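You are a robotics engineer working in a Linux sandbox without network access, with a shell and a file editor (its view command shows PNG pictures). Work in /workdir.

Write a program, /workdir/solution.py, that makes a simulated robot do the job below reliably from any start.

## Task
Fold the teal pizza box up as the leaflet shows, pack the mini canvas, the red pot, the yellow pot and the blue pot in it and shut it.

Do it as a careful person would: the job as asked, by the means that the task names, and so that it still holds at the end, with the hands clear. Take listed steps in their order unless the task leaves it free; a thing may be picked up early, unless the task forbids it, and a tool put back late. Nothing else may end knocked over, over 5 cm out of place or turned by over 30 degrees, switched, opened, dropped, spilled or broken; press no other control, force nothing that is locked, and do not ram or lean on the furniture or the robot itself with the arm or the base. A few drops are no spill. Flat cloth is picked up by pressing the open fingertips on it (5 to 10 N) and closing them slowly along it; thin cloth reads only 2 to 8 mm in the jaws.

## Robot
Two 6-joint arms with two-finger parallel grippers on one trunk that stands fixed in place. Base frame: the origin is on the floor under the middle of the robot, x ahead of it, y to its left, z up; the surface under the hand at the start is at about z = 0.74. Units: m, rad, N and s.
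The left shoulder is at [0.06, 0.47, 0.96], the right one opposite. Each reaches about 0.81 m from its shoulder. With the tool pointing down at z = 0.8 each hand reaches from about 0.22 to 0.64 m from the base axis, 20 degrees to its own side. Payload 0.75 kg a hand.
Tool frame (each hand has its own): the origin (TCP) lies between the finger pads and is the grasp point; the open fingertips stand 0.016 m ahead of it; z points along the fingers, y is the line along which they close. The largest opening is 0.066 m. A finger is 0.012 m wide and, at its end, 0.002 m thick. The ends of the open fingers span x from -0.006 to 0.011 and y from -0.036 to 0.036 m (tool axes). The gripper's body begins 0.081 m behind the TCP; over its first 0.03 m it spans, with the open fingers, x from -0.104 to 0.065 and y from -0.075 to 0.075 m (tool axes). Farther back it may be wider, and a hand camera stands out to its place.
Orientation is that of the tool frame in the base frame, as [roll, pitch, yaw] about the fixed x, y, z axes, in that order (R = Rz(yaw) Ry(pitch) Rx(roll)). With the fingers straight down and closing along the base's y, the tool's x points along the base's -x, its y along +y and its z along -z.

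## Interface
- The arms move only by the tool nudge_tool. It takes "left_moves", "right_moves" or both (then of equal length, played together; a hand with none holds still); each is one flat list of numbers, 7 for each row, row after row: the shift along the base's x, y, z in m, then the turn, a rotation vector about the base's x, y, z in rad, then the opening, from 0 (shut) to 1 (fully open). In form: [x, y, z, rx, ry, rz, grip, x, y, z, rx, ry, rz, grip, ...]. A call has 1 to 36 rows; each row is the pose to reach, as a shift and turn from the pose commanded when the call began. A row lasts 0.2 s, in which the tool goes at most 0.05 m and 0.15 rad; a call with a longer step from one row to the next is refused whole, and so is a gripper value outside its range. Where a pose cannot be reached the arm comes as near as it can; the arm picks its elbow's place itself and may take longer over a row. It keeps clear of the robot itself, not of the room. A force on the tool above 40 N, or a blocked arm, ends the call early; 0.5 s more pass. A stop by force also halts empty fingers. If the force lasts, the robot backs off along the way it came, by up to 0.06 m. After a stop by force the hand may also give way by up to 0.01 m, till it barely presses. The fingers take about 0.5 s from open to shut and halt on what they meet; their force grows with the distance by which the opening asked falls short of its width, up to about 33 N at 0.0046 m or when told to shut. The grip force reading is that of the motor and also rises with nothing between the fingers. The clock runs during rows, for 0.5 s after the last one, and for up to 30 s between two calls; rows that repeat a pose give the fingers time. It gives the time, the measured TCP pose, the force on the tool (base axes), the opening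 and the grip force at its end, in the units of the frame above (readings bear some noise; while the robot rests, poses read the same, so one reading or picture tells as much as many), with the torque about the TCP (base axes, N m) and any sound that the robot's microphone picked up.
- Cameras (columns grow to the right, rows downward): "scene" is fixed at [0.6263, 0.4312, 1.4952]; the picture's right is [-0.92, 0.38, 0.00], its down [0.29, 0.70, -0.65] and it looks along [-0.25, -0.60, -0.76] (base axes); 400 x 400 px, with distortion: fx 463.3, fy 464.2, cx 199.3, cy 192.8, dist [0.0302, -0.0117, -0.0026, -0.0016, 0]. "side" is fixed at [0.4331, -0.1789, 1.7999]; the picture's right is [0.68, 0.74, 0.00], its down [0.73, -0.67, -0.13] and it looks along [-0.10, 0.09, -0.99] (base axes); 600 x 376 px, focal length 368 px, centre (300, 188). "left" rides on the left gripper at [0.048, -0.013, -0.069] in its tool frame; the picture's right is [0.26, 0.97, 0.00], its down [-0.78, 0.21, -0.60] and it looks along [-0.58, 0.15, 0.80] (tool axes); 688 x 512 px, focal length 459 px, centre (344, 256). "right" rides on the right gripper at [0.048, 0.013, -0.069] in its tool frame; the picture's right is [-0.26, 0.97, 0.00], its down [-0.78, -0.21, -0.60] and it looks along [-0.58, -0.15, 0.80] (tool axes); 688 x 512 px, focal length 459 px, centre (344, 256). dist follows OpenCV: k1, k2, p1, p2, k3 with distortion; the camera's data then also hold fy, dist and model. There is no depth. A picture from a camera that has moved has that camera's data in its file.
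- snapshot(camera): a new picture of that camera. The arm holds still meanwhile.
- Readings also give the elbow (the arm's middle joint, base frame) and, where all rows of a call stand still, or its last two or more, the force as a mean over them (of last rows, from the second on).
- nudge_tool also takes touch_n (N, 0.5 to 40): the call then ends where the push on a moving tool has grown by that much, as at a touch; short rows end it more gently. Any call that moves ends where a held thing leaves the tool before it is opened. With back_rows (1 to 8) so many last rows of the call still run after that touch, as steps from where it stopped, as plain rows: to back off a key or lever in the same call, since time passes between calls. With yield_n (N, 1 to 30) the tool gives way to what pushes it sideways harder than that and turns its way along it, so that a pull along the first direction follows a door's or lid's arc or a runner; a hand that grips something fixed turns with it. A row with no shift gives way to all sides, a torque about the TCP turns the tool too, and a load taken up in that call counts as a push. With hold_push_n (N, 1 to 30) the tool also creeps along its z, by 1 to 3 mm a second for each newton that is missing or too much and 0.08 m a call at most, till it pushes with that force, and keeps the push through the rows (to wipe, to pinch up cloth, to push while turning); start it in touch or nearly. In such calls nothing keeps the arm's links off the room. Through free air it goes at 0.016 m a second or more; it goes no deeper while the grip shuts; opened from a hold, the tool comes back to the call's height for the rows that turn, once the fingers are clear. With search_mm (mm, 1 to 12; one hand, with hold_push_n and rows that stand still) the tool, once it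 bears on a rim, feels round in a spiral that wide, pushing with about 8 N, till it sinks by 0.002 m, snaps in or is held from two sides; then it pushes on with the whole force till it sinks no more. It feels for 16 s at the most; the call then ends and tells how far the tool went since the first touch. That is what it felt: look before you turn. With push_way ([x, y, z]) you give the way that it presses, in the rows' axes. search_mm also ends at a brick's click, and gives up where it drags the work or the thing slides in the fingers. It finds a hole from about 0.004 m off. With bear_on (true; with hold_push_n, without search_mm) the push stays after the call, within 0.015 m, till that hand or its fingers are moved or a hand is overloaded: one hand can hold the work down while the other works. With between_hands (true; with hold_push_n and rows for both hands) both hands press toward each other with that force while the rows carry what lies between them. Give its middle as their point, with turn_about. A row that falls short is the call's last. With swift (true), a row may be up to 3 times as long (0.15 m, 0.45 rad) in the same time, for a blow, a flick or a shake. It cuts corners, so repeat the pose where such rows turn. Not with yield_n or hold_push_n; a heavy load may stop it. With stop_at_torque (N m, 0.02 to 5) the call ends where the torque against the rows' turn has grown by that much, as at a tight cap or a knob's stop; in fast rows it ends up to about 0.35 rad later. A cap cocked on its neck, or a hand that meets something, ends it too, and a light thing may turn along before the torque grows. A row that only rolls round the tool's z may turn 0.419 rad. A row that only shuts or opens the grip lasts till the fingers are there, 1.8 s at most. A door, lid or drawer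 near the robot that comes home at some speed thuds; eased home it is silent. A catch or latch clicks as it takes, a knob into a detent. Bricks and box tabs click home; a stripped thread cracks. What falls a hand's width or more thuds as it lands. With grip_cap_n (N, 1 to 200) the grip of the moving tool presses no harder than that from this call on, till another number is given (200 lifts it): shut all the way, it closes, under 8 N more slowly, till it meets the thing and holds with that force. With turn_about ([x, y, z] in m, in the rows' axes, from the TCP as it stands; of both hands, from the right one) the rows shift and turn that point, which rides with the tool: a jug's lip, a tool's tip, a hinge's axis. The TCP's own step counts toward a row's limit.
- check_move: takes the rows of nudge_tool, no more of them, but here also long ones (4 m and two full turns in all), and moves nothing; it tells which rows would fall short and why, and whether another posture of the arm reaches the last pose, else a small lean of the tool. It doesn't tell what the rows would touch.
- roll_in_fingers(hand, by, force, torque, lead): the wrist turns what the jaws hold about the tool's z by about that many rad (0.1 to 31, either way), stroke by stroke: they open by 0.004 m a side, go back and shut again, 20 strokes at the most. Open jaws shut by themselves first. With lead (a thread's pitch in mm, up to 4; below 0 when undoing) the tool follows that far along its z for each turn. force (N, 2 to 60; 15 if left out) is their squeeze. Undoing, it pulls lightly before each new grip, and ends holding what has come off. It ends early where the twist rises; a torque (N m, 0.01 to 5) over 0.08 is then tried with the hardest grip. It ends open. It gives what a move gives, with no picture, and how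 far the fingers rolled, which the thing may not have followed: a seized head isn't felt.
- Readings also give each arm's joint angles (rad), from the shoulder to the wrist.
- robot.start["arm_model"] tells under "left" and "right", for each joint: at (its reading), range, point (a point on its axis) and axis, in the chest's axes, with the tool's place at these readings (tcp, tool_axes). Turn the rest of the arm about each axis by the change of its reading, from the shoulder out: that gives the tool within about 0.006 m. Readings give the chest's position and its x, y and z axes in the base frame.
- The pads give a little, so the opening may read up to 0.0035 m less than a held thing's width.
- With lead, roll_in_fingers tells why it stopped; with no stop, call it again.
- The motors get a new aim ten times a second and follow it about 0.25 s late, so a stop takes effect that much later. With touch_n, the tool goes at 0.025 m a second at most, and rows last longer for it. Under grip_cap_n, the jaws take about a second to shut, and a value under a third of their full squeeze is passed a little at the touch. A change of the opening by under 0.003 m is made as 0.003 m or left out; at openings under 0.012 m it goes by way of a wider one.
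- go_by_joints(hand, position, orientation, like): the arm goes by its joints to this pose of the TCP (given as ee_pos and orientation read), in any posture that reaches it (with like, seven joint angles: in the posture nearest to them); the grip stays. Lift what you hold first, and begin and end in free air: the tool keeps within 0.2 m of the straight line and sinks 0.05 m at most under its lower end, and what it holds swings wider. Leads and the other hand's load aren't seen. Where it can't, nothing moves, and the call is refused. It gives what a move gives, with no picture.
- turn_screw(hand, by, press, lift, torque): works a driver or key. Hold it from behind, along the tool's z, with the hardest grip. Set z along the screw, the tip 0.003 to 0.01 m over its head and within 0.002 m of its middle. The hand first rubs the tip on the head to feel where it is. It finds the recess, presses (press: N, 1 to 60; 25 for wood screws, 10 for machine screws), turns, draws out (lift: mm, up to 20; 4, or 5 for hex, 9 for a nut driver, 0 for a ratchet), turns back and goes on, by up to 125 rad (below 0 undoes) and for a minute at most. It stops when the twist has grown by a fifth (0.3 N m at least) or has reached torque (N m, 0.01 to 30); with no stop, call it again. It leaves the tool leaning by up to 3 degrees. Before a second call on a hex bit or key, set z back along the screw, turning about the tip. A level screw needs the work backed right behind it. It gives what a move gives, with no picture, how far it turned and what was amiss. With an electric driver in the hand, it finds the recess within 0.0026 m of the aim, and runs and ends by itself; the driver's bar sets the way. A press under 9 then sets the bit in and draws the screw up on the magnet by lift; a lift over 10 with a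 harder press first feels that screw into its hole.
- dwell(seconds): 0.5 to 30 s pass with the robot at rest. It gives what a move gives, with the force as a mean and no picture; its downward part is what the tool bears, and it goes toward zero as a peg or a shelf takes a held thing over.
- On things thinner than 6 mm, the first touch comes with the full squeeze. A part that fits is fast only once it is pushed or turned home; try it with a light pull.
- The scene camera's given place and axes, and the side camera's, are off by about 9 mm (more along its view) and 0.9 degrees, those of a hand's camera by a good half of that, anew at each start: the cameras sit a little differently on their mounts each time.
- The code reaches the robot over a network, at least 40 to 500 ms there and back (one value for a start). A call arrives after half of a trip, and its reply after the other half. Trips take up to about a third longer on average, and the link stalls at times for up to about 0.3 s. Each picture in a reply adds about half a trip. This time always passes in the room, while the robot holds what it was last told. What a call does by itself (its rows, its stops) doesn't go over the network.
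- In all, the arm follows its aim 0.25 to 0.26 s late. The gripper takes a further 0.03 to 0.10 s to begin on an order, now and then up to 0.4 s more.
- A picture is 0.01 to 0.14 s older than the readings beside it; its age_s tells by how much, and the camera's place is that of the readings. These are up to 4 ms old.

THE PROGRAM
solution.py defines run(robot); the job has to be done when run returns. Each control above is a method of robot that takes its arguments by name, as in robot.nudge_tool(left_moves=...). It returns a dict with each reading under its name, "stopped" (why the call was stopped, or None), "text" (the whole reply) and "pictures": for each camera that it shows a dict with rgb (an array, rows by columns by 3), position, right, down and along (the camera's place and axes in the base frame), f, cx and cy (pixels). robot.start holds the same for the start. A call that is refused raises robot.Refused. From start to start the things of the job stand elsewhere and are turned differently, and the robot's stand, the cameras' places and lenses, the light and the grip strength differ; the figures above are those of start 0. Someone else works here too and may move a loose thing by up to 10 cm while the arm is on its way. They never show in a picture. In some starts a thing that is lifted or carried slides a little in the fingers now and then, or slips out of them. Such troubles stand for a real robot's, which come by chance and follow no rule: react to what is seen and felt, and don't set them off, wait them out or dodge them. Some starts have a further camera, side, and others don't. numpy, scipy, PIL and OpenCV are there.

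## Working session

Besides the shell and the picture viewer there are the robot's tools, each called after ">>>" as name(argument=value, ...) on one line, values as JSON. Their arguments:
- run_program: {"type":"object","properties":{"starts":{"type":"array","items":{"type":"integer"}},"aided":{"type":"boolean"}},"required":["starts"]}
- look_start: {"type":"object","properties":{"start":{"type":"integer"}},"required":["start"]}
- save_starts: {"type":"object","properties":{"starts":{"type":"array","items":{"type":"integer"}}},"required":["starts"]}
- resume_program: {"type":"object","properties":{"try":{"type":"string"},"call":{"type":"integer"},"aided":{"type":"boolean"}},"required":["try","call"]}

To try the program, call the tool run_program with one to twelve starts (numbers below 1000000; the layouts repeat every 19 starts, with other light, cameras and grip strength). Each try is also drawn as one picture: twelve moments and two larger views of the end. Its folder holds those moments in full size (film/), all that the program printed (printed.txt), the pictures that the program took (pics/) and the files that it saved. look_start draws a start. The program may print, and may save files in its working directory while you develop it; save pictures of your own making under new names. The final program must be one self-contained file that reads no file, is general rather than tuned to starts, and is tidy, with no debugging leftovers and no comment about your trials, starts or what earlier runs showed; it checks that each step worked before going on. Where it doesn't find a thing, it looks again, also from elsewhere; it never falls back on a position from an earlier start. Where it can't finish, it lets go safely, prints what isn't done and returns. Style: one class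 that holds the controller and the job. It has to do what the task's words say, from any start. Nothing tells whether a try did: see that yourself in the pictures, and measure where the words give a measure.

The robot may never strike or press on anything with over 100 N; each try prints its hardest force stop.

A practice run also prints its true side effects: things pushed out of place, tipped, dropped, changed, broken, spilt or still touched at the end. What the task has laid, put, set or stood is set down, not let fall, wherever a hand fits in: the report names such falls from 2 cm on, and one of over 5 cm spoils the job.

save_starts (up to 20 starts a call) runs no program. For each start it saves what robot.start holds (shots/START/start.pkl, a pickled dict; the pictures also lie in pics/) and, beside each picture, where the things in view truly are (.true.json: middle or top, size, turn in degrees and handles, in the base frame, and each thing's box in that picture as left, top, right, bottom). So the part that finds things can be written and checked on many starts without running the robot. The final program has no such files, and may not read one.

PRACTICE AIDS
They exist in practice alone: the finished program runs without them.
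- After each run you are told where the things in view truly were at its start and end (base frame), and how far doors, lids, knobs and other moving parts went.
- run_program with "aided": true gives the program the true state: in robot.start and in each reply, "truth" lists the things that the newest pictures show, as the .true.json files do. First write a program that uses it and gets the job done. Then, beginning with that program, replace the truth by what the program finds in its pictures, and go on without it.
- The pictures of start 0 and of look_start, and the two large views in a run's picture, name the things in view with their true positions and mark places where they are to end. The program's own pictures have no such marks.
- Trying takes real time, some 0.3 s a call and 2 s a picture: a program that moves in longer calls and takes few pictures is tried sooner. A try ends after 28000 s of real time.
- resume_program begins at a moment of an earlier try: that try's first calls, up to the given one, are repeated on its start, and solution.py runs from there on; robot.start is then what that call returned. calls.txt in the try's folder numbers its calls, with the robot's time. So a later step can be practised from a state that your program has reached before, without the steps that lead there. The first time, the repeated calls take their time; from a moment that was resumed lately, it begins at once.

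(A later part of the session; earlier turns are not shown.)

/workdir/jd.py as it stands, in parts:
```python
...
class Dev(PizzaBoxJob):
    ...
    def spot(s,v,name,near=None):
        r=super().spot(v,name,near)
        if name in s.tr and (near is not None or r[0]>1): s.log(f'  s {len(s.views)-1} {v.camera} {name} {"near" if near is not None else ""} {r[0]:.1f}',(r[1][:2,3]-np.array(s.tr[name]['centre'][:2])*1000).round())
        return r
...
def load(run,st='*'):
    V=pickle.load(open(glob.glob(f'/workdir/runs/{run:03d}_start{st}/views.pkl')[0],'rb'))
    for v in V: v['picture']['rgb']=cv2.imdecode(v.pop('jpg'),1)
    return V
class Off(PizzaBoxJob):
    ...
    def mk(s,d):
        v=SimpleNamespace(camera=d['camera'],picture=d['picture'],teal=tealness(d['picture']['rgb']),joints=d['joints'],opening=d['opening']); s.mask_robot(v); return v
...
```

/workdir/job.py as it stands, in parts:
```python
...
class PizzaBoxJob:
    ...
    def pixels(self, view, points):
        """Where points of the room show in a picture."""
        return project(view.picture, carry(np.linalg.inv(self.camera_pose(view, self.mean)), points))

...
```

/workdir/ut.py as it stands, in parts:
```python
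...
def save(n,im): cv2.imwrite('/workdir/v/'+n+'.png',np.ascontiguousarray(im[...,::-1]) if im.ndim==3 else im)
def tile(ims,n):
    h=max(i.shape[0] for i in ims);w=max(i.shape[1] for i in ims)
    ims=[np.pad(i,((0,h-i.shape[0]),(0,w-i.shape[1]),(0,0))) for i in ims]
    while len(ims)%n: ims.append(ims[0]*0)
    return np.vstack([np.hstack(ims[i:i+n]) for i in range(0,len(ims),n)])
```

>>> run_program(starts=[36,38,50,52], aided=true)

```text
start 36: the program ran to its end; ended at 423 s after 239 calls; force stops 0; side effects: none; picture: runs/064_start36/film.png
truly, at the start (base frame, m): teal pizza box middle [0.408, -0.032, 0.741], turned 177.0 degrees; mini canvas middle [0.551, 0.341, 0.749], turned -136.0 degrees; teal pizza box inside top [0.408, -0.034, 0.743], turned 177.0 degrees; red pot middle [0.433, 0.311, 0.75], turned -96.0 degrees; yellow pot middle [0.379, 0.222, 0.75], turned -60.0 degrees; blue pot middle [0.285, 0.218, 0.75], turned -122.0 degrees; teal pizza box right side middle [0.296, -0.026, 0.741], turned to 0.0 degrees (shut 90.0, open 0.0); teal pizza box right back ear middle [0.289, -0.142, 0.741], turned to 0.0 degrees (shut 90.0, open 0.0); teal pizza box right front ear middle [0.303, 0.091, 0.741], turned to -0.0 degrees (shut 90.0, open 0.0); teal pizza box inner wall middle [0.418, 0.142, 0.741], turned to 0.0 degrees (shut 90.0, open 0.0); teal pizza box back wall middle [0.401, -0.15, 0.741], turned to -0.0 degrees (shut 90.0, open 0.0); teal pizza box front wall middle [0.415, 0.085, 0.741], turned to -0.0 degrees (shut 90.0, open 0.0); teal pizza box wall top middle [0.416, 0.113, 0.741], turned to -0.0 degrees (shut 90.0, open 0.0); teal pizza box right lid wing middle [0.292, -0.259, 0.741], turned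 to 0.0 degrees (shut 90.0, open 0.0); teal pizza box left side middle [0.52, -0.039, 0.741], turned to 0.0 degrees (shut 90.0, open 0.0); teal pizza box lid middle [0.394, -0.261, 0.741], turned to 0.0 degrees (shut 90.0, open 0.0)
truly, at the end (base frame, m): teal pizza box middle [0.414, -0.071, 0.742], turned 171.0 degrees; mini canvas middle [0.551, 0.341, 0.749], turned -136.0 degrees; teal pizza box inside top [0.414, -0.073, 0.743], turned 171.0 degrees; red pot middle [0.433, 0.311, 0.75], turned -96.0 degrees; yellow pot middle [0.379, 0.222, 0.75], turned -60.0 degrees; blue pot middle [0.285, 0.218, 0.75], turned -122.0 degrees; teal pizza box right back ear middle [0.305, -0.172, 0.767], turned to -6.9 degrees (shut 90.0, open 0.0); teal pizza box right lid wing middle [0.277, -0.285, 0.742], turned to 0.0 degrees (shut 90.0, open 0.0); teal pizza box lid middle [0.378, -0.298, 0.741], turned to 0.0 degrees (shut 90.0, open 0.0); teal pizza box back wall middle [0.395, -0.187, 0.741], turned to -0.0 degrees (shut 90.0, open 0.0); teal pizza box lid flap middle [0.361, -0.404, 0.741], turned to 0.0 degrees (shut 90.0, open 0.0); teal pizza box left back ear middle [0.488, -0.201, 0.767], turned to -11.6 degrees (shut 90.0, open 0.0); teal pizza box left lid wing middle [0.478, -0.317, 0.742], turned to 0.1 degrees (shut 90.0, open 0.0); teal pizza box right front ear middle [0.342, 0.059, 0.767], turned to -6.5 degrees (shut 90.0, open 0.0); teal pizza box right side middle [0.326, -0.058, 0.767], turned to 85.7 degrees (shut 90.0, open 0.0); teal pizza box inner wall middle [0.441, 0.101, 0.742], turned to 0.2 degrees (shut 90.0, open 0.0)
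truly, parts that move: teal pizza box right side turns from 90 (shut) to 0 (open) degrees: 0 at the start, 0 to 144.7 on the way, 85.7 at the end; teal pizza box right back ear turns from 90 (shut) to 0 (open) degrees: 0 at the start, -19.5 to 0.3 on the way, -6.9 at the end; teal pizza box right front ear turns from 90 (shut) to 0 (open) degrees: -0 at the start, -19.2 to 0.1 on the way, -6.5 at the end; teal pizza box inner wall turns from 90 (shut) to 0 (open) degrees: 0 at the start, 0 to 0.4 on the way, 0.2 at the end; teal pizza box back wall turns from 90 (shut) to 0 (open) degrees: -0 at the start, -0 to 0.4 on the way, -0 at the end; teal pizza box front wall turns from 90 (shut) to 0 (open) degrees: -0 at the start, -0 to 0.5 on the way, 0 at the end; teal pizza box wall top turns from 90 (shut) to 0 (open) degrees: -0 at the start, -0.3 to -0 on the way, -0.2 at the end; teal pizza box right lid wing turns from 90 (shut) to 0 (open) degrees: 0 at the start, 0 to 0.1 on the way, 0 at the end
[] | 414,-71,171 Rs=86 Rfe=-6 Rbe=-7 Lbe=-12

start 38: the program ran to its end; ended at 241 s after 135 calls; force stops 0; side effects: none; picture: runs/064_start38/film.png
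truly, at the start (base frame, m): teal pizza box middle [0.285, -0.173, 0.741], turned 147.0 degrees; mini canvas middle [0.594, -0.101, 0.749], turned 26.0 degrees; teal pizza box inside top [0.284, -0.174, 0.743], turned 147.0 degrees; red pot middle [0.593, 0.11, 0.75], turned -42.0 degrees; yellow pot middle [0.407, 0.128, 0.75], turned 27.0 degrees; blue pot middle [0.509, 0.05, 0.75], turned -168.0 degrees; teal pizza box left side middle [0.378, -0.235, 0.741], turned to 0.0 degrees (shut 90.0, open 0.0); teal pizza box left front ear middle [0.443, -0.136, 0.741], turned to -0.0 degrees (shut 90.0, open 0.0); teal pizza box right front ear middle [0.256, -0.013, 0.741], turned to -0.0 degrees (shut 90.0, open 0.0); teal pizza box left back ear middle [0.314, -0.332, 0.741], turned to 0.0 degrees (shut 90.0, open 0.0); teal pizza box front wall middle [0.349, -0.075, 0.741], turned to -0.0 degrees (shut 90.0, open 0.0); teal pizza box inner wall middle [0.381, -0.027, 0.741], turned to 0.0 degrees (shut 90.0, open 0.0); teal pizza box back wall middle [0.22, -0.271, 0.741], turned to -0.0 degrees (shut 90.0, open 0.0); teal pizza box wall top middle [0.365, -0.051, 0.741], turned to -0.0 degrees (shut 90.0, open 0.0); teal pizza box right side middle [0.191, -0.111, 0.741], turned to 0.0 degrees (shut 90.0, open 0.0); teal pizza box left lid wing middle [0.242, -0.423, 0.741], turned to 0.0 degrees (shut 90.0, open 0.0)
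truly, at the end (base frame, m): teal pizza box middle [0.285, -0.173, 0.741], turned 147.0 degrees; mini canvas middle [0.538, -0.12, 0.749], turned 25.0 degrees; teal pizza box inside top [0.284, -0.174, 0.743], turned 147.0 degrees; red pot middle [0.593, 0.11, 0.75], turned -42.0 degrees; yellow pot middle [0.407, 0.128, 0.75], turned 27.0 degrees; blue pot middle [0.509, 0.05, 0.75], turned -168.0 degrees; teal pizza box left back ear middle [0.314, -0.332, 0.741], turned to 0.0 degrees (shut 90.0, open 0.0); teal pizza box left side middle [0.378, -0.235, 0.741], turned to 0.0 degrees (shut 90.0, open 0.0); teal pizza box back wall middle [0.22, -0.271, 0.741], turned to -0.0 degrees (shut 90.0, open 0.0); teal pizza box left lid wing middle [0.242, -0.423, 0.741], turned to 0.0 degrees (shut 90.0, open 0.0); teal pizza box lid middle [0.159, -0.365, 0.741], turned to 0.0 degrees (shut 90.0, open 0.0); teal pizza box left front ear middle [0.443, -0.136, 0.741], turned to -0.0 degrees (shut 90.0, open 0.0); teal pizza box front wall middle [0.349, -0.075, 0.741], turned to -0.0 degrees (shut 90.0, open 0.0); teal pizza box right side middle [0.191, -0.111, 0.741], turned to 0.0 degrees (shut 90.0, open 0.0); teal pizza box wall top middle [0.365, -0.051, 0.741], turned to -0.0 degrees (shut 90.0, open 0.0); teal pizza box inner wall middle [0.381, -0.027, 0.741], turned to 0.0 degrees (shut 90.0, open 0.0)
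truly, parts that move: teal pizza box left side turns from 90 (shut) to 0 (open) degrees: 0 at the start, 0 to 0 on the way, 0 at the end; teal pizza box left front ear turns from 90 (shut) to 0 (open) degrees: -0 at the start, -0 to -0 on the way, -0 at the end; teal pizza box right front ear turns from 90 (shut) to 0 (open) degrees: -0 at the start, -0 to -0 on the way, -0 at the end; teal pizza box left back ear turns from 90 (shut) to 0 (open) degrees: 0 at the start, 0 to 0 on the way, 0 at the end; teal pizza box front wall turns from 90 (shut) to 0 (open) degrees: -0 at the start, -0 to -0 on the way, -0 at the end; teal pizza box inner wall turns from 90 (shut) to 0 (open) degrees: 0 at the start, 0 to 0 on the way, 0 at the end; teal pizza box back wall turns from 90 (shut) to 0 (open) degrees: -0 at the start, -0 to -0 on the way, -0 at the end; teal pizza box wall top turns from 90 (shut) to 0 (open) degrees: -0 at the start, -0 to -0 on the way, -0 at the end
FAILED 4 ['4:111:the mini canvas is not in the jaws', '4:127:the mini canvas is not in the jaws'] | 285,-173,147

start 50: the program ran to its end; ended at 233 s after 152 calls; force stops 0; side effects: none; picture: runs/064_start50/film.png
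truly, at the start (base frame, m): teal pizza box middle [0.329, -0.249, 0.741], turned 99.0 degrees; mini canvas middle [0.581, 0.079, 0.749], turned -49.0 degrees; teal pizza box inside top [0.327, -0.25, 0.743], turned 99.0 degrees; red pot middle [0.379, -0.024, 0.75], turned -110.0 degrees; yellow pot middle [0.585, -0.019, 0.75], turned 31.0 degrees; blue pot middle [0.485, -0.026, 0.75], turned 149.0 degrees; teal pizza box left side middle [0.347, -0.36, 0.741], turned to 0.0 degrees (shut 90.0, open 0.0); teal pizza box front wall middle [0.444, -0.231, 0.741], turned to -0.0 degrees (shut 90.0, open 0.0); teal pizza box back wall middle [0.213, -0.268, 0.741], turned to -0.0 degrees (shut 90.0, open 0.0); teal pizza box left front ear middle [0.463, -0.341, 0.741], turned to -0.0 degrees (shut 90.0, open 0.0); teal pizza box wall top middle [0.473, -0.226, 0.741], turned to -0.0 degrees (shut 90.0, open 0.0); teal pizza box right side middle [0.311, -0.139, 0.741], turned to 0.0 degrees (shut 90.0, open 0.0); teal pizza box left back ear middle [0.231, -0.379, 0.741], turned to 0.0 degrees (shut 90.0, open 0.0); teal pizza box inner wall middle [0.501, -0.221, 0.741], turned to 0.0 degrees (shut 90.0, open 0.0); teal pizza box right front ear middle [0.427, -0.12, 0.741], turned to -0.0 degrees (shut 90.0, open 0.0); teal pizza box right back ear middle [0.195, -0.158, 0.741], turned to 0.0 degrees (shut 90.0, open 0.0)
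truly, at the end (base frame, m): teal pizza box middle [0.329, -0.249, 0.741], turned 99.0 degrees; mini canvas middle [0.552, 0.126, 0.749], turned -48.0 degrees; teal pizza box inside top [0.327, -0.25, 0.743], turned 99.0 degrees; red pot middle [0.379, -0.024, 0.75], turned -110.0 degrees; yellow pot middle [0.585, -0.019, 0.75], turned 31.0 degrees; blue pot middle [0.485, -0.026, 0.75], turned 149.0 degrees; teal pizza box back wall middle [0.213, -0.268, 0.741], turned to -0.0 degrees (shut 90.0, open 0.0); teal pizza box left side middle [0.347, -0.36, 0.741], turned to 0.0 degrees (shut 90.0, open 0.0); teal pizza box left back ear middle [0.231, -0.379, 0.741], turned to 0.0 degrees (shut 90.0, open 0.0); teal pizza box right side middle [0.311, -0.139, 0.741], turned to 0.0 degrees (shut 90.0, open 0.0); teal pizza box front wall middle [0.444, -0.231, 0.741], turned to -0.0 degrees (shut 90.0, open 0.0); teal pizza box right back ear middle [0.195, -0.158, 0.741], turned to 0.0 degrees (shut 90.0, open 0.0); teal pizza box left front ear middle [0.463, -0.341, 0.741], turned to -0.0 degrees (shut 90.0, open 0.0); teal pizza box wall top middle [0.473, -0.226, 0.741], turned to -0.0 degrees (shut 90.0, open 0.0); teal pizza box right front ear middle [0.427, -0.12, 0.741], turned to -0.0 degrees (shut 90.0, open 0.0); teal pizza box inner wall middle [0.501, -0.221, 0.741], turned to 0.0 degrees (shut 90.0, open 0.0)
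truly, parts that move: teal pizza box left side turns from 90 (shut) to 0 (open) degrees: 0 at the start, 0 to 0 on the way, 0 at the end; teal pizza box front wall turns from 90 (shut) to 0 (open) degrees: -0 at the start, -0 to -0 on the way, -0 at the end; teal pizza box back wall turns from 90 (shut) to 0 (open) degrees: -0 at the start, -0 to -0 on the way, -0 at the end; teal pizza box left front ear turns from 90 (shut) to 0 (open) degrees: -0 at the start, -0 to -0 on the way, -0 at the end; teal pizza box wall top turns from 90 (shut) to 0 (open) degrees: -0 at the start, -0 to -0 on the way, -0 at the end; teal pizza box right side turns from 90 (shut) to 0 (open) degrees: 0 at the start, 0 to 0 on the way, 0 at the end; teal pizza box left back ear turns from 90 (shut) to 0 (open) degrees: 0 at the start, 0 to 0 on the way, 0 at the end; teal pizza box inner wall turns from 90 (shut) to 0 (open) degrees: 0 at the start, 0 to 0 on the way, 0 at the end
FAILED 4 ['4:128:the mini canvas is not in the jaws', '4:144:the mini canvas is not in the jaws'] | 329,-249,99

start 52: the program ran to its end; ended at 297 s after 168 calls; force stops 0; side effects: none; picture: runs/064_start52/film.png
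truly, at the start (base frame, m): teal pizza box middle [0.379, -0.131, 0.741], turned 19.0 degrees; mini canvas middle [0.456, 0.225, 0.749], turned -20.0 degrees; teal pizza box inside top [0.378, -0.129, 0.743], turned 19.0 degrees; red pot middle [0.549, 0.23, 0.75], turned 43.0 degrees; yellow pot middle [0.248, 0.323, 0.75], turned 73.0 degrees; blue pot middle [0.368, 0.413, 0.75], turned -41.0 degrees; teal pizza box back wall middle [0.341, -0.02, 0.741], turned to -0.0 degrees (shut 90.0, open 0.0); teal pizza box left back ear middle [0.235, -0.057, 0.741], turned to 0.0 degrees (shut 90.0, open 0.0); teal pizza box right back ear middle [0.447, 0.016, 0.741], turned to 0.0 degrees (shut 90.0, open 0.0); teal pizza box lid middle [0.305, 0.086, 0.741], turned to 0.0 degrees (shut 90.0, open 0.0); teal pizza box left side middle [0.273, -0.167, 0.741], turned to 0.0 degrees (shut 90.0, open 0.0); teal pizza box right side middle [0.485, -0.095, 0.741], turned to 0.0 degrees (shut 90.0, open 0.0); teal pizza box left lid wing middle [0.207, 0.056, 0.741], turned to 0.0 degrees (shut 90.0, open 0.0); teal pizza box right lid wing middle [0.4, 0.122, 0.741], turned to 0.0 degrees (shut 90.0, open 0.0); teal pizza box front wall middle [0.417, -0.242, 0.741], turned to -0.0 degrees (shut 90.0, open 0.0); teal pizza box left front ear middle [0.311, -0.278, 0.741], turned to -0.0 degrees (shut 90.0, open 0.0)
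truly, at the end (base frame, m): teal pizza box middle [0.379, -0.131, 0.741], turned 19.0 degrees; mini canvas middle [0.456, 0.225, 0.749], turned -20.0 degrees; teal pizza box inside top [0.378, -0.129, 0.743], turned 19.0 degrees; red pot middle [0.549, 0.23, 0.75], turned 43.0 degrees; yellow pot middle [0.248, 0.323, 0.75], turned 73.0 degrees; blue pot middle [0.368, 0.413, 0.75], turned -41.0 degrees; teal pizza box left front ear middle [0.311, -0.278, 0.741], turned to -0.0 degrees (shut 90.0, open 0.0); teal pizza box lid flap middle [0.27, 0.188, 0.741], turned to 0.0 degrees (shut 90.0, open 0.0); teal pizza box left side middle [0.273, -0.167, 0.741], turned to 0.0 degrees (shut 90.0, open 0.0); teal pizza box front wall middle [0.417, -0.242, 0.741], turned to -0.0 degrees (shut 90.0, open 0.0); teal pizza box wall top middle [0.426, -0.269, 0.741], turned to -0.0 degrees (shut 90.0, open 0.0); teal pizza box inner wall middle [0.435, -0.296, 0.741], turned to 0.0 degrees (shut 90.0, open 0.0); teal pizza box right lid wing middle [0.4, 0.122, 0.741], turned to 0.0 degrees (shut 90.0, open 0.0); teal pizza box lid middle [0.305, 0.086, 0.741], turned to 0.0 degrees (shut 90.0, open 0.0); teal pizza box right front ear middle [0.523, -0.206, 0.741], turned to -0.0 degrees (shut 90.0, open 0.0); teal pizza box left back ear middle [0.235, -0.057, 0.741], turned to 0.0 degrees (shut 90.0, open 0.0)
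truly, parts that move: teal pizza box back wall turns from 90 (shut) to 0 (open) degrees: -0 at the start, -0 to -0 on the way, -0 at the end; teal pizza box left back ear turns from 90 (shut) to 0 (open) degrees: 0 at the start, 0 to 0 on the way, 0 at the end; teal pizza box right back ear turns from 90 (shut) to 0 (open) degrees: 0 at the start, 0 to 0 on the way, 0 at the end; teal pizza box lid turns from 90 (shut) to 0 (open) degrees: 0 at the start, 0 to 0 on the way, 0 at the end; teal pizza box left side turns from 90 (shut) to 0 (open) degrees: 0 at the start, 0 to 0 on the way, 0 at the end; teal pizza box right side turns from 90 (shut) to 0 (open) degrees: 0 at the start, 0 to 0 on the way, 0 at the end; teal pizza box left lid wing turns from 90 (shut) to 0 (open) degrees: 0 at the start, 0 to 0 on the way, 0 at the end; teal pizza box right lid wing turns from 90 (shut) to 0 (open) degrees: 0 at the start, 0 to 0 on the way, 0 at the end
FAILED 3 ['3:116:the yellow pot is not to be seen', '3:160:the yellow pot is not to be seen'] | 379,-131,19
```

```bash
cd /workdir; for s in 38 50; do echo == $s; cut -c1-120 runs/064_start$s/log.txt | grep -v "m peer\|m rise" | sed -n '1,200p' | awk '/STEP 2/{f=1} f' | head -38; done; echo; grep -E " s .*yellow|STEP" runs/064_start52/log.txt | cut -c1-100 | head -30
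```

```text
== 38
64 STEP 2 sighting the left arm t=112 | 285,-173,147  e(-0,0,0.5,t0) 
70   s 22 left red pot  7.3 [-2.  4.]
70   s 22 left blue pot  4.8 [-1.  4.]
76   s 24 left red pot  4.6 [1. 4.]
76   s 24 left yellow pot  1.2 [-1.  2.]
76   s 24 left blue pot  5.2 [1. 2.]
79   s 25 right mini canvas  1.2 [-1.  2.]
82   s 26 right mini canvas near 1.2 [-1.  2.]
87   s 27 left red pot near 8.5 [-4.  5.]
90   s 28 left yellow pot near 1.2 [-3.  2.]
93   s 29 left blue pot near 12.3 [-3.  2.]
93 STEP 3 finding the things t=163 | 285,-173,147  e(-0,0,0.5,t0) 
98   s 30 right mini canvas near 1.2 [-3.  1.]
101   m drag:1253 r[ 589 -101  758] e[-2 -1 -1] o0.0/24 | 285,-173,147 
102   m drag:1255 r[ 533 -120  758] e[-4 -1 -1] o0.0/24 | 285,-173,147 
103   m drag:1258 r[ 536 -118  828] e[0 2 0] o0.0/24 | 285,-173,147 
106   s 31 right mini canvas near 1.3 [-1.  1.]
108   m transfer:1150 r[ 539 -127  767] e[-1  1  1] o66.0/0 | 285,-173,147 
110   m transfer:1152 r[ 535 -117  746] e[1 0 0] o66.0/0 | 285,-173,147 
111   m transfer:1153 r[ 536 -117  744] e[ 1  1 -1] o44.8/14 | 285,-173,147 
111 SETBACK the mini canvas is not in the jaws ['clear_workplace:1238', 'set_aside:1219', 'transfer:1155'] | 285,-173,14
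112   m <lambda>:1799 r[ 536 -116  744] e[ 0  1 -1] o60.8/0 | 285,-173,147 
113   m <lambda>:1800 r[ 547 -137  783] e[1 1 0] o60.8/0 | 285,-173,147 
116   m <lambda>:1799 l[309 271 970] e[ 0  0 -1] o66.0/0 | 285,-173,147 
117   m <lambda>:1800 l[ 309  271 1015] e[ 0 -1  0] o66.0/0 | 285,-173,147 
122   s 32 right mini canvas near 1.3 [-2.  1.]
124   m transfer:1150 r[ 540 -126  767] e[-1  1  1] o66.0/0 | 285,-173,147 
126   m transfer:1152 r[ 536 -117  746] e[1 0 1] o66.0/0 | 285,-173,147 
127   m transfer:1153 r[ 536 -116  742] e[ 1  1 -4] o45.0/14 | 285,-173,147 
127 SETBACK the mini canvas is not in the jaws ['clear_workplace:1238', 'set_aside:1219', 'transfer:1155'] | 285,-173,14
128   m <lambda>:1799 r[ 537 -116  743] e[1 1 1] o61.0/0 | 285,-173,147 
129   m <lambda>:1800 r[ 547 -136  781] e[2 0 0] o61.0/0 | 285,-173,147 
132   m <lambda>:1799 l[308 271 967] e[ 0  1 -1] o66.0/0 | 285,-173,147 
133   m <lambda>:1800 l[ 308  271 1012] e[-1  0 -1] o66.0/0 | 285,-173,147 
== 50
63 STEP 2 sighting the left arm t=88 | 329,-249,99  e(6,2,0.8,t0) 
69   s 22 left mini canvas  1.2 [1. 6.]
72   s 23 left mini canvas near 1.3 [4. 4.]
78   s 25 left mini canvas  1.2 [2. 5.]
84   s 27 left mini canvas  1.1 [2. 8.]
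84   s 27 left red pot  3.8 [5. 1.]
87   s 28 right red pot near 6.6 [4. 3.]
95   s 30 left mini canvas  1.3 [4. 5.]
101   s 32 left mini canvas  1.2 [2. 5.]
101   s 32 left red pot  3.3 [4. 4.]
104   s 33 right yellow pot  4.0 [5. 5.]
104   s 33 right blue pot  5.0 [4. 4.]
107   s 34 right yellow pot near 4.2 [4. 6.]
110   s 35 right blue pot near 10.9 [4. 5.]
110 STEP 3 finding the things t=165 | 329,-249,99  e(6,2,0.8,t0) 
115   s 36 left mini canvas near 1.3 [3. 5.]
118   m drag:1253 l[582  84 759] e[-2  0  0] o0.0/26 | 329,-249,99 
119   m drag:1255 l[548 132 759] e[-1  4  0] o0.0/25 | 329,-249,99 
120   m drag:1258 l[549 131 826] e[ 1  2 -2] o0.0/26 | 329,-249,99 
123   s 37 left mini canvas near 1.3 [3. 5.]
125   m transfer:1150 l[550 133 768] e[ 1  1 -1] o65.9/0 | 329,-249,99 
127   m transfer:1152 l[550 133 744] e[ 0  0 -1] o65.9/0 | 329,-249,99 
128   m transfer:1153 l[553 132 744] e[ 3 -1 -1] o44.9/14 | 329,-249,99 
128 SETBACK the mini canvas is not in the jaws ['clear_workplace:1238', 'set_aside:1219', 'transfer:1155'] | 329,-249,99
129   m <lambda>:1799 r[ 309 -271  969] e[0 0 0] o66.0/0 | 329,-249,99 
130   m <lambda>:1800 r[ 309 -271 1014] e[0 1 0] o66.0/0 | 329,-249,99 
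133   m <lambda>:1799 l[554 132 743] e[1 0 0] o60.9/0 | 329,-249,99 
134   m <lambda>:1800 l[549 130 787] e[-1  0 -1] o60.9/0 | 329,-249,99 
139   s 38 left mini canvas near 1.3 [2. 4.]
141   m transfer:1150 l[551 130 770] e[2 0 2] o65.9/0 | 329,-249,99 
143   m transfer:1152 l[553 130 744] e[ 2 -2 -1] o65.9/0 | 329,-249,99 
144   m transfer:1153 l[553 131 741] e[ 2 -1 -4] o44.9/14 | 329,-249,99 
144 SETBACK the mini canvas is not in the jaws ['clear_workplace:1238', 'set_aside:1219', 'transfer:1155'] | 329,-249,99
145   m <lambda>:1799 r[ 309 -272  968] e[0 0 0] o66.0/0 | 329,-249,99 
146   m <lambda>:1800 r[ 309 -272 1013] e[ 0 -1  0] o66.0/0 | 329,-249,99 
149   m <lambda>:1799 l[555 129 742] e[ 2 -2  0] o61.1/1 | 329,-249,99 
150   m <lambda>:1800 l[551 128 786] e[1 0 0] o60.8/0 | 329,-249,99 

13 STEP 0 finding the blank t=16 | 379,-131,19  e(4,-5,-0.4,t-0) 
37 STEP 1 sighting the right arm t=59 | 379,-131,19  e(6,-1,-0.1,t-0) 
63 STEP 2 sighting the left arm t=92 | 379,-131,19  e(4,-0,0.2,t-0) 
157   s 48 left yellow pot near 0.5 [209. -91.]
160   s 49 left yellow pot near 0.5 [210. -91.]
```

```bash
cd /workdir; cat > t.py <<'E'
from jd import *
V=load(64,52); s=Off(); ims=[]
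for i,d in enumerate(V):
    if d['title']!='finding the things' or i>38: continue
    s.mean,s.cov=d['mean'],d['cov']; v=s.mk(d); c=np.array(V[-1]['truth']['yellow pot']['centre'])*1000+10*Z; u=s.pixels(v,c)
    if 0<u[0]<688 and 0<u[1]<512:
        sc,p=s.spot(v,'yellow pot',c); print(i,u.round(),round(sc,2),(p[:3,3]-c).round()); im=v.picture['rgb'].copy(); cv2.circle(im,np.int32(u).tolist(),50,(0,255,0)); ims.append(cv2.resize(im,None,fx=.7,fy=.7))
ims.append(cv2.resize(load(64,38)[31]['picture']['rgb'],None,fx=.7,fy=.7)); ims.append(cv2.resize(load(64,38)[28]['picture']['rgb'],None,fx=.7,fy=.7))
ut.save('a',ut.tile(ims,3)); print(V[-1]['truth']['mini canvas'],V[-1]['truth']['red pot'])
E
python3 t.py; grep -v "m peer\|m rise" runs/064_start36/log.txt | awk '/STEP 4/{f=1} f' | cut -c1-110 | sed 's/m lift_side//' | head -120
```

```text
21 [112. 175.] -0.0 [-130. -130.    0.]
24 [112. 175.] -0.0 [-130. -130.    0.]
28 [112. 175.] -0.0 [-130. -130.    0.]
31 [256.  35.] 0.0 [105.  67.   0.]
36 [278. 208.] 0.56 [-2.  1.  0.]
38 [112. 175.] -0.0 [-130. -130.    0.]
{'name': 'mini canvas', 'centre': [0.456, 0.225, 0.749], 'size': [0.052, 0.076, 0.018], 'yaw': -20.0, 'tilt': 0, 'foot_top_z': [0.74, 0.758]} {'name': 'red pot', 'centre': [0.549, 0.23, 0.75], 'size': [0.041, 0.041, 0.02], 'yaw': 43.0, 'tilt': 0, 'foot_top_z': [0.74, 0.76]}
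96 STEP 4 making room t=153 | 408,-32,177  e(-2,2,-0.5,t0) 
101   m drag:1253 l[523  83 745] e[-1  2  1] o0.0/21 r[ 341 -364  742] e[-4 -1 -1] o0.0/23 | 408,-32,177 
102   m drag:1255 l[527  10 744] e[-8 -7  1] o0.0/22 r[ 278 -396  743] e[-9 -4 -1] o0.0/22 | 399,-76,168 
103   m drag:1258 l[532  12 812] e[-2 -5 -1] o0.0/22 r[ 286 -393  811] e[-1 -1 -1] o0.0/22 | 400,-75,168 
108   v 32 right 197 e(-2,3,-0.1,t0) 
114   v 34 right 151 e(-2,2,-0.0,t0) 
114   v 34 right 128 e(-3,2,-0.0,t0) 
116   :1361 r[-113   71   14] e[-1  1  3] o65.9/0 | 400,-75,168 
118   :1363 r[-112   72    2] e[ 0  2 -2] o65.5/0 | 400,-75,168 
119   :1369 r[-111   72    1] e[ 1  2 -3] o65.9/0 | 400,-75,168 
120   :1373 r[-108   72    2] e[ 1  2 -2] o57.6/8 | 400,-75,168 
121   :1394 r[-108   71    7] e[ 0  1 -1] o57.2/8 | 400,-75,168 Ls=10
122   :1398 r[-111   72    2] e[ 1  2 -2] o65.9/0 | 399,-75,168 
123   :1373 r[-106   72    1] e[ 3  2 -2] o57.6/8 | 399,-75,168 
124   :1394 r[-106   72    8] e[ 2  2 -2] o56.8/8 | 399,-75,168 Ls=15
125   :1398 r[-110   72    2] e[ 2  2 -2] o65.9/0 | 397,-75,168 Ls=2
126   :1373 r[-105   72    2] e[ 4  2 -2] o57.6/8 | 397,-75,168 Ls=2
127   :1394 r[-104   72    8] e[ 4  2 -3] o56.6/8 | 397,-75,168 Ls=17
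128   :1398 r[-109   72    2] e[ 3  2 -2] o65.9/0 | 396,-74,168 Ls=4
129   :1373 r[-104   72    2] e[ 5  2 -2] o57.2/9 | 396,-74,168 Ls=4
130   :1394 r[-103   73   10] e[ 4  3 -2] o56.2/8 | 396,-74,168 Ls=23
131   :1398 r[-107   72    2] e[ 5  2 -2] o65.9/0 | 394,-74,168 Ls=7
132   :1373 r[-103   72    2] e[ 7  2 -2] o56.6/8 | 395,-74,168 Ls=7
133   :1394 r[-101   73   14] e[ 4  3 -2] o52.1/5 | 394,-74,168 Ls=32
134   :1398 r[-110   72    2] e[ 2  2 -2] o64.8/0 | 391,-74,168 Ls=12
135   :1373 r[-103   73    2] e[ 6  3 -2] o49.6/1 | 391,-74,168 Ls=12
136   :1376 r[-103   73    2] e[ 0  3 -2] o48.3/8 | 392,-74,168 Ls=12
137   :1394 r[-94  74  20] e[ 2  4 -1] o47.1/9 | 398,-69,163 Ls=54
138   :1398 r[-109   72    2] e[ 3  2 -2] o65.0/0 | 394,-70,165 Ls=20
139   :1373 r[-101   72    2] e[ 5  2 -2] o45.8/5 | 396,-71,165 Ls=20
140   :1376 r[-102   72    3] e[-1  2 -1] o45.2/13 | 396,-71,165 Ls=21
141   :1386 r[-100   73    3] e[ 0  3 -1] o43.5/12 | 393,-72,166 Ls=23
142   :1394 r[-91  73  18] e[ 3  3 -1] o42.0/14 | 400,-68,162 Ls=67
143   :1398 r[-107   72    2] e[ 5  2 -2] o65.5/1 | 393,-70,165 Ls=32
144   :1373 r[-98  72   3] e[ 5  2 -2] o42.0/2 | 396,-70,165 Ls=33
145 !! stopped in row 3 (right hand): the held thing left the tool; the commanded pose is now the measured one
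146   :1376 r[-94  71   3] e[ 5  1 -1] o33.6/2 | 394,-73,167 Ls=47
147   :1376 r[-91  71   3] e[ 4  1 -1] o25.8/4 | 394,-73,167 Ls=56
148   :1376 r[-87  71   3] e[ 4  1 -1] o18.4/4 | 394,-73,167 Ls=65
149 !! stopped in row 4 (right hand): the held thing left the tool; the commanded pose is now the measured one
150 !! stopped in row 1 (right hand): the held thing left the tool; the commanded pose is now the measured one
151   :1386 r[-82  71   3] e[ 5  1 -2] o7.0/4 | 394,-73,167 Ls=78
152   :1410 r[-80  69   5] e[ 6 -1 -1] o2.9/13 | 397,-72,167 Ls=127
153   :1411 r[-83  68   4] e[ 4 -2  0] o2.3/14 | 398,-72,167 Ls=89
154   :1412 r[-107   70    6] e[ 1  0 -3] o45.0/0 | 399,-73,168 Ls=66
162   v 36 right 254 e(-3,1,-0.7,t0) 
162   v 36 right 133 e(-3,1,-0.6,t0) 
164   :1361 r[114  39  11] e[ 2 -1 -1] o65.9/0 | 399,-73,168 Ls=66
166   :1363 r[113  41   3] e[ 1  1 -1] o65.9/0 | 399,-73,168 Ls=66
167   :1369 r[113  41   3] e[ 1  1 -1] o65.9/0 | 399,-73,168 Ls=66
168   :1369 r[112  40   3] e[1 0 0] o65.9/0 | 399,-73,168 Ls=66
169   :1373 r[109  41   3] e[0 1 0] o58.3/9 | 398,-73,168 Ls=66
170   :1394 r[109  41   7] e[1 1 0] o58.0/9 | 398,-73,168 Rs=11 Ls=66
171   :1398 r[111  41   3] e[0 1 0] o65.9/0 | 399,-74,168 Ls=66
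172   :1373 r[108  41   3] e[-1  1  0] o58.5/8 | 399,-73,168 Ls=66
173   :1394 r[107  41   8] e[-1  1 -1] o58.0/8 | 399,-73,168 Rs=15 Ls=66
174   :1398 r[111  41   3] e[-1  1  0] o65.9/0 | 400,-74,168 Ls=66
175   :1373 r[108  41   2] e[-1  1 -1] o58.5/9 | 399,-74,168 Ls=66
176   :1394 r[107  42   9] e[-2  2 -1] o57.8/8 | 399,-74,168 Rs=16 Ls=66
177   :1398 r[112  41   4] e[0 1 0] o64.8/1 | 400,-74,168 Rs=3 Ls=66
178   :1373 r[108  42   3] e[-1  2  0] o56.4/7 | 399,-74,168 Rs=3 Ls=66
179   :1394 r[107  43  11] e[ 1  3 -1] o55.5/8 | 399,-74,168 Rs=21 Ls=66
180   :1398 r[114  42   4] e[2 2 0] o65.0/1 | 400,-74,168 Rs=7 Ls=66
181   :1373 r[109  42   4] e[0 2 0] o55.1/8 | 399,-74,168 Rs=7 Ls=66
182   :1394 r[105  44  14] e[ 1  4 -2] o53.6/8 | 399,-74,168 Rs=32 Ls=66
183   :1398 r[115  42   3] e[3 2 0] o64.6/0 | 401,-74,168 Rs=12 Ls=66
184   :1373 r[109  43   3] e[ 0  3 -1] o52.1/8 | 401,-74,168 Rs=12 Ls=66
185   :1394 r[100  43  20] e[ 2  3 -2] o49.0/9 | 401,-74,168 Rs=55 Ls=66
186   :1398 r[113  42   3] e[1 2 0] o65.4/0 | 406,-74,168 Rs=24 Ls=66
187   :1373 r[105  43   3] e[-1  3 -1] o46.4/0 | 404,-73,168 Rs=24 Ls=66
188   :1376 r[104  42   3] e[ 3  2 -1] o43.5/13 | 404,-73,168 Rs=24 Ls=66
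189   :1386 r[100  41   4] e[1 1 0] o38.4/12 | 406,-76,167 Rs=35 Ls=66
190 !! stopped in row 4 (right hand): the held thing left the tool; the commanded pose is now the measured one
191   :1386 r[95 43  3] e[-2  3 -1] o27.4/3 | 405,-77,167 Rs=53 Ls=65
192 !! stopped in row 4 (right hand): the held thing left the tool; the commanded pose is now the measured one
193   :1386 r[90 43  3] e[-1  3 -1] o16.3/4 | 404,-77,167 Rs=67 Ls=65
194 !! stopped in row 4 (right hand): the held thing left the tool; the commanded pose is now the measured one
195   :1386 r[85 43  4] e[-1  3 -1] o4.9/3 | 402,-77,167 Rs=81 Ls=65
196   :1410 r[81 43  5] e[-5  3 -1] o3.4/16 | 402,-76,167 Rs=125 Ls=65
197   :1411 r[83 42  5] e[-4  2  1] o2.3/14 | 403,-76,167 Rs=89 Ls=65
198   :1412 r[108  42   7] e[ 0  2 -2] o44.8/1 | 401,-75,167 Rs=65 Ls=65
208   v 38 right 206 e(-2,1,-0.3,t0) 
208   v 38 left 232 e(-2,1,-0.4,t0) 
210   m hold:1319 l[  -6 -175   12] e[-6 -3  0] o65.7/0 | 401,-75,167 Rs=65 Ls=65
212   m hold:1321 l[  -3 -173    6] e[-3 -1  1] o64.8/0 | 401,-75,167 Rs=65 Ls=65
214   m set_side:1428 r[-87  29  28] e[ 3 -1  0] o65.7/0 | 401,-75,167 Rs=65 Ls=65
216   m set_side:1430 r[-22  27  28] e[-2 -3  7] o65.9/1 | 399,-74,166 Rs=65 Ls=140 Lfe=-6 Lbe=-6
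218   m set_side:1433 r[-78  32  37] e[0 2 2] o65.7/0 | 399,-74,166 Rs=65 Ls=88 Lfe=-12 Lbe=-12
221   m set_side:1428 r[91 32 31] e[2 2 3] o65.7/0 | 399,-74,166 Rs=65 Ls=88 Lfe=-12 Lbe=-12
223   m set_side:1430 r[16 34 25] e[-5  4  4] o65.9/1 | 414,-72,171 Rs=140 Ls=87 Rfe=-5 Lfe=-12 Rbe=-6 Lbe=-12
225   m set_side:1433 r[79 31 36] e[1 1 1] o65.7/0 | 415,-72,171 Rs=86 Ls=87 Rfe=-6 Lfe=-12 Rbe=-7 Lbe=-12
237   v 40 right 212 e(-4,0,-0.5,t0) Rfe-4 Rbe-4
237   v 40 left 272 e(-3,1,-0.4,t0) Rfe-4 Rbe-4
237 STEP 5 raising the sides t=419 | 414,-71,171 Rs=86 Ls=87 Rfe=-6 Lfe=-12 Rbe=-7 e(-3,1,-0.4,t0) Rfe-4 Rbe-4
```

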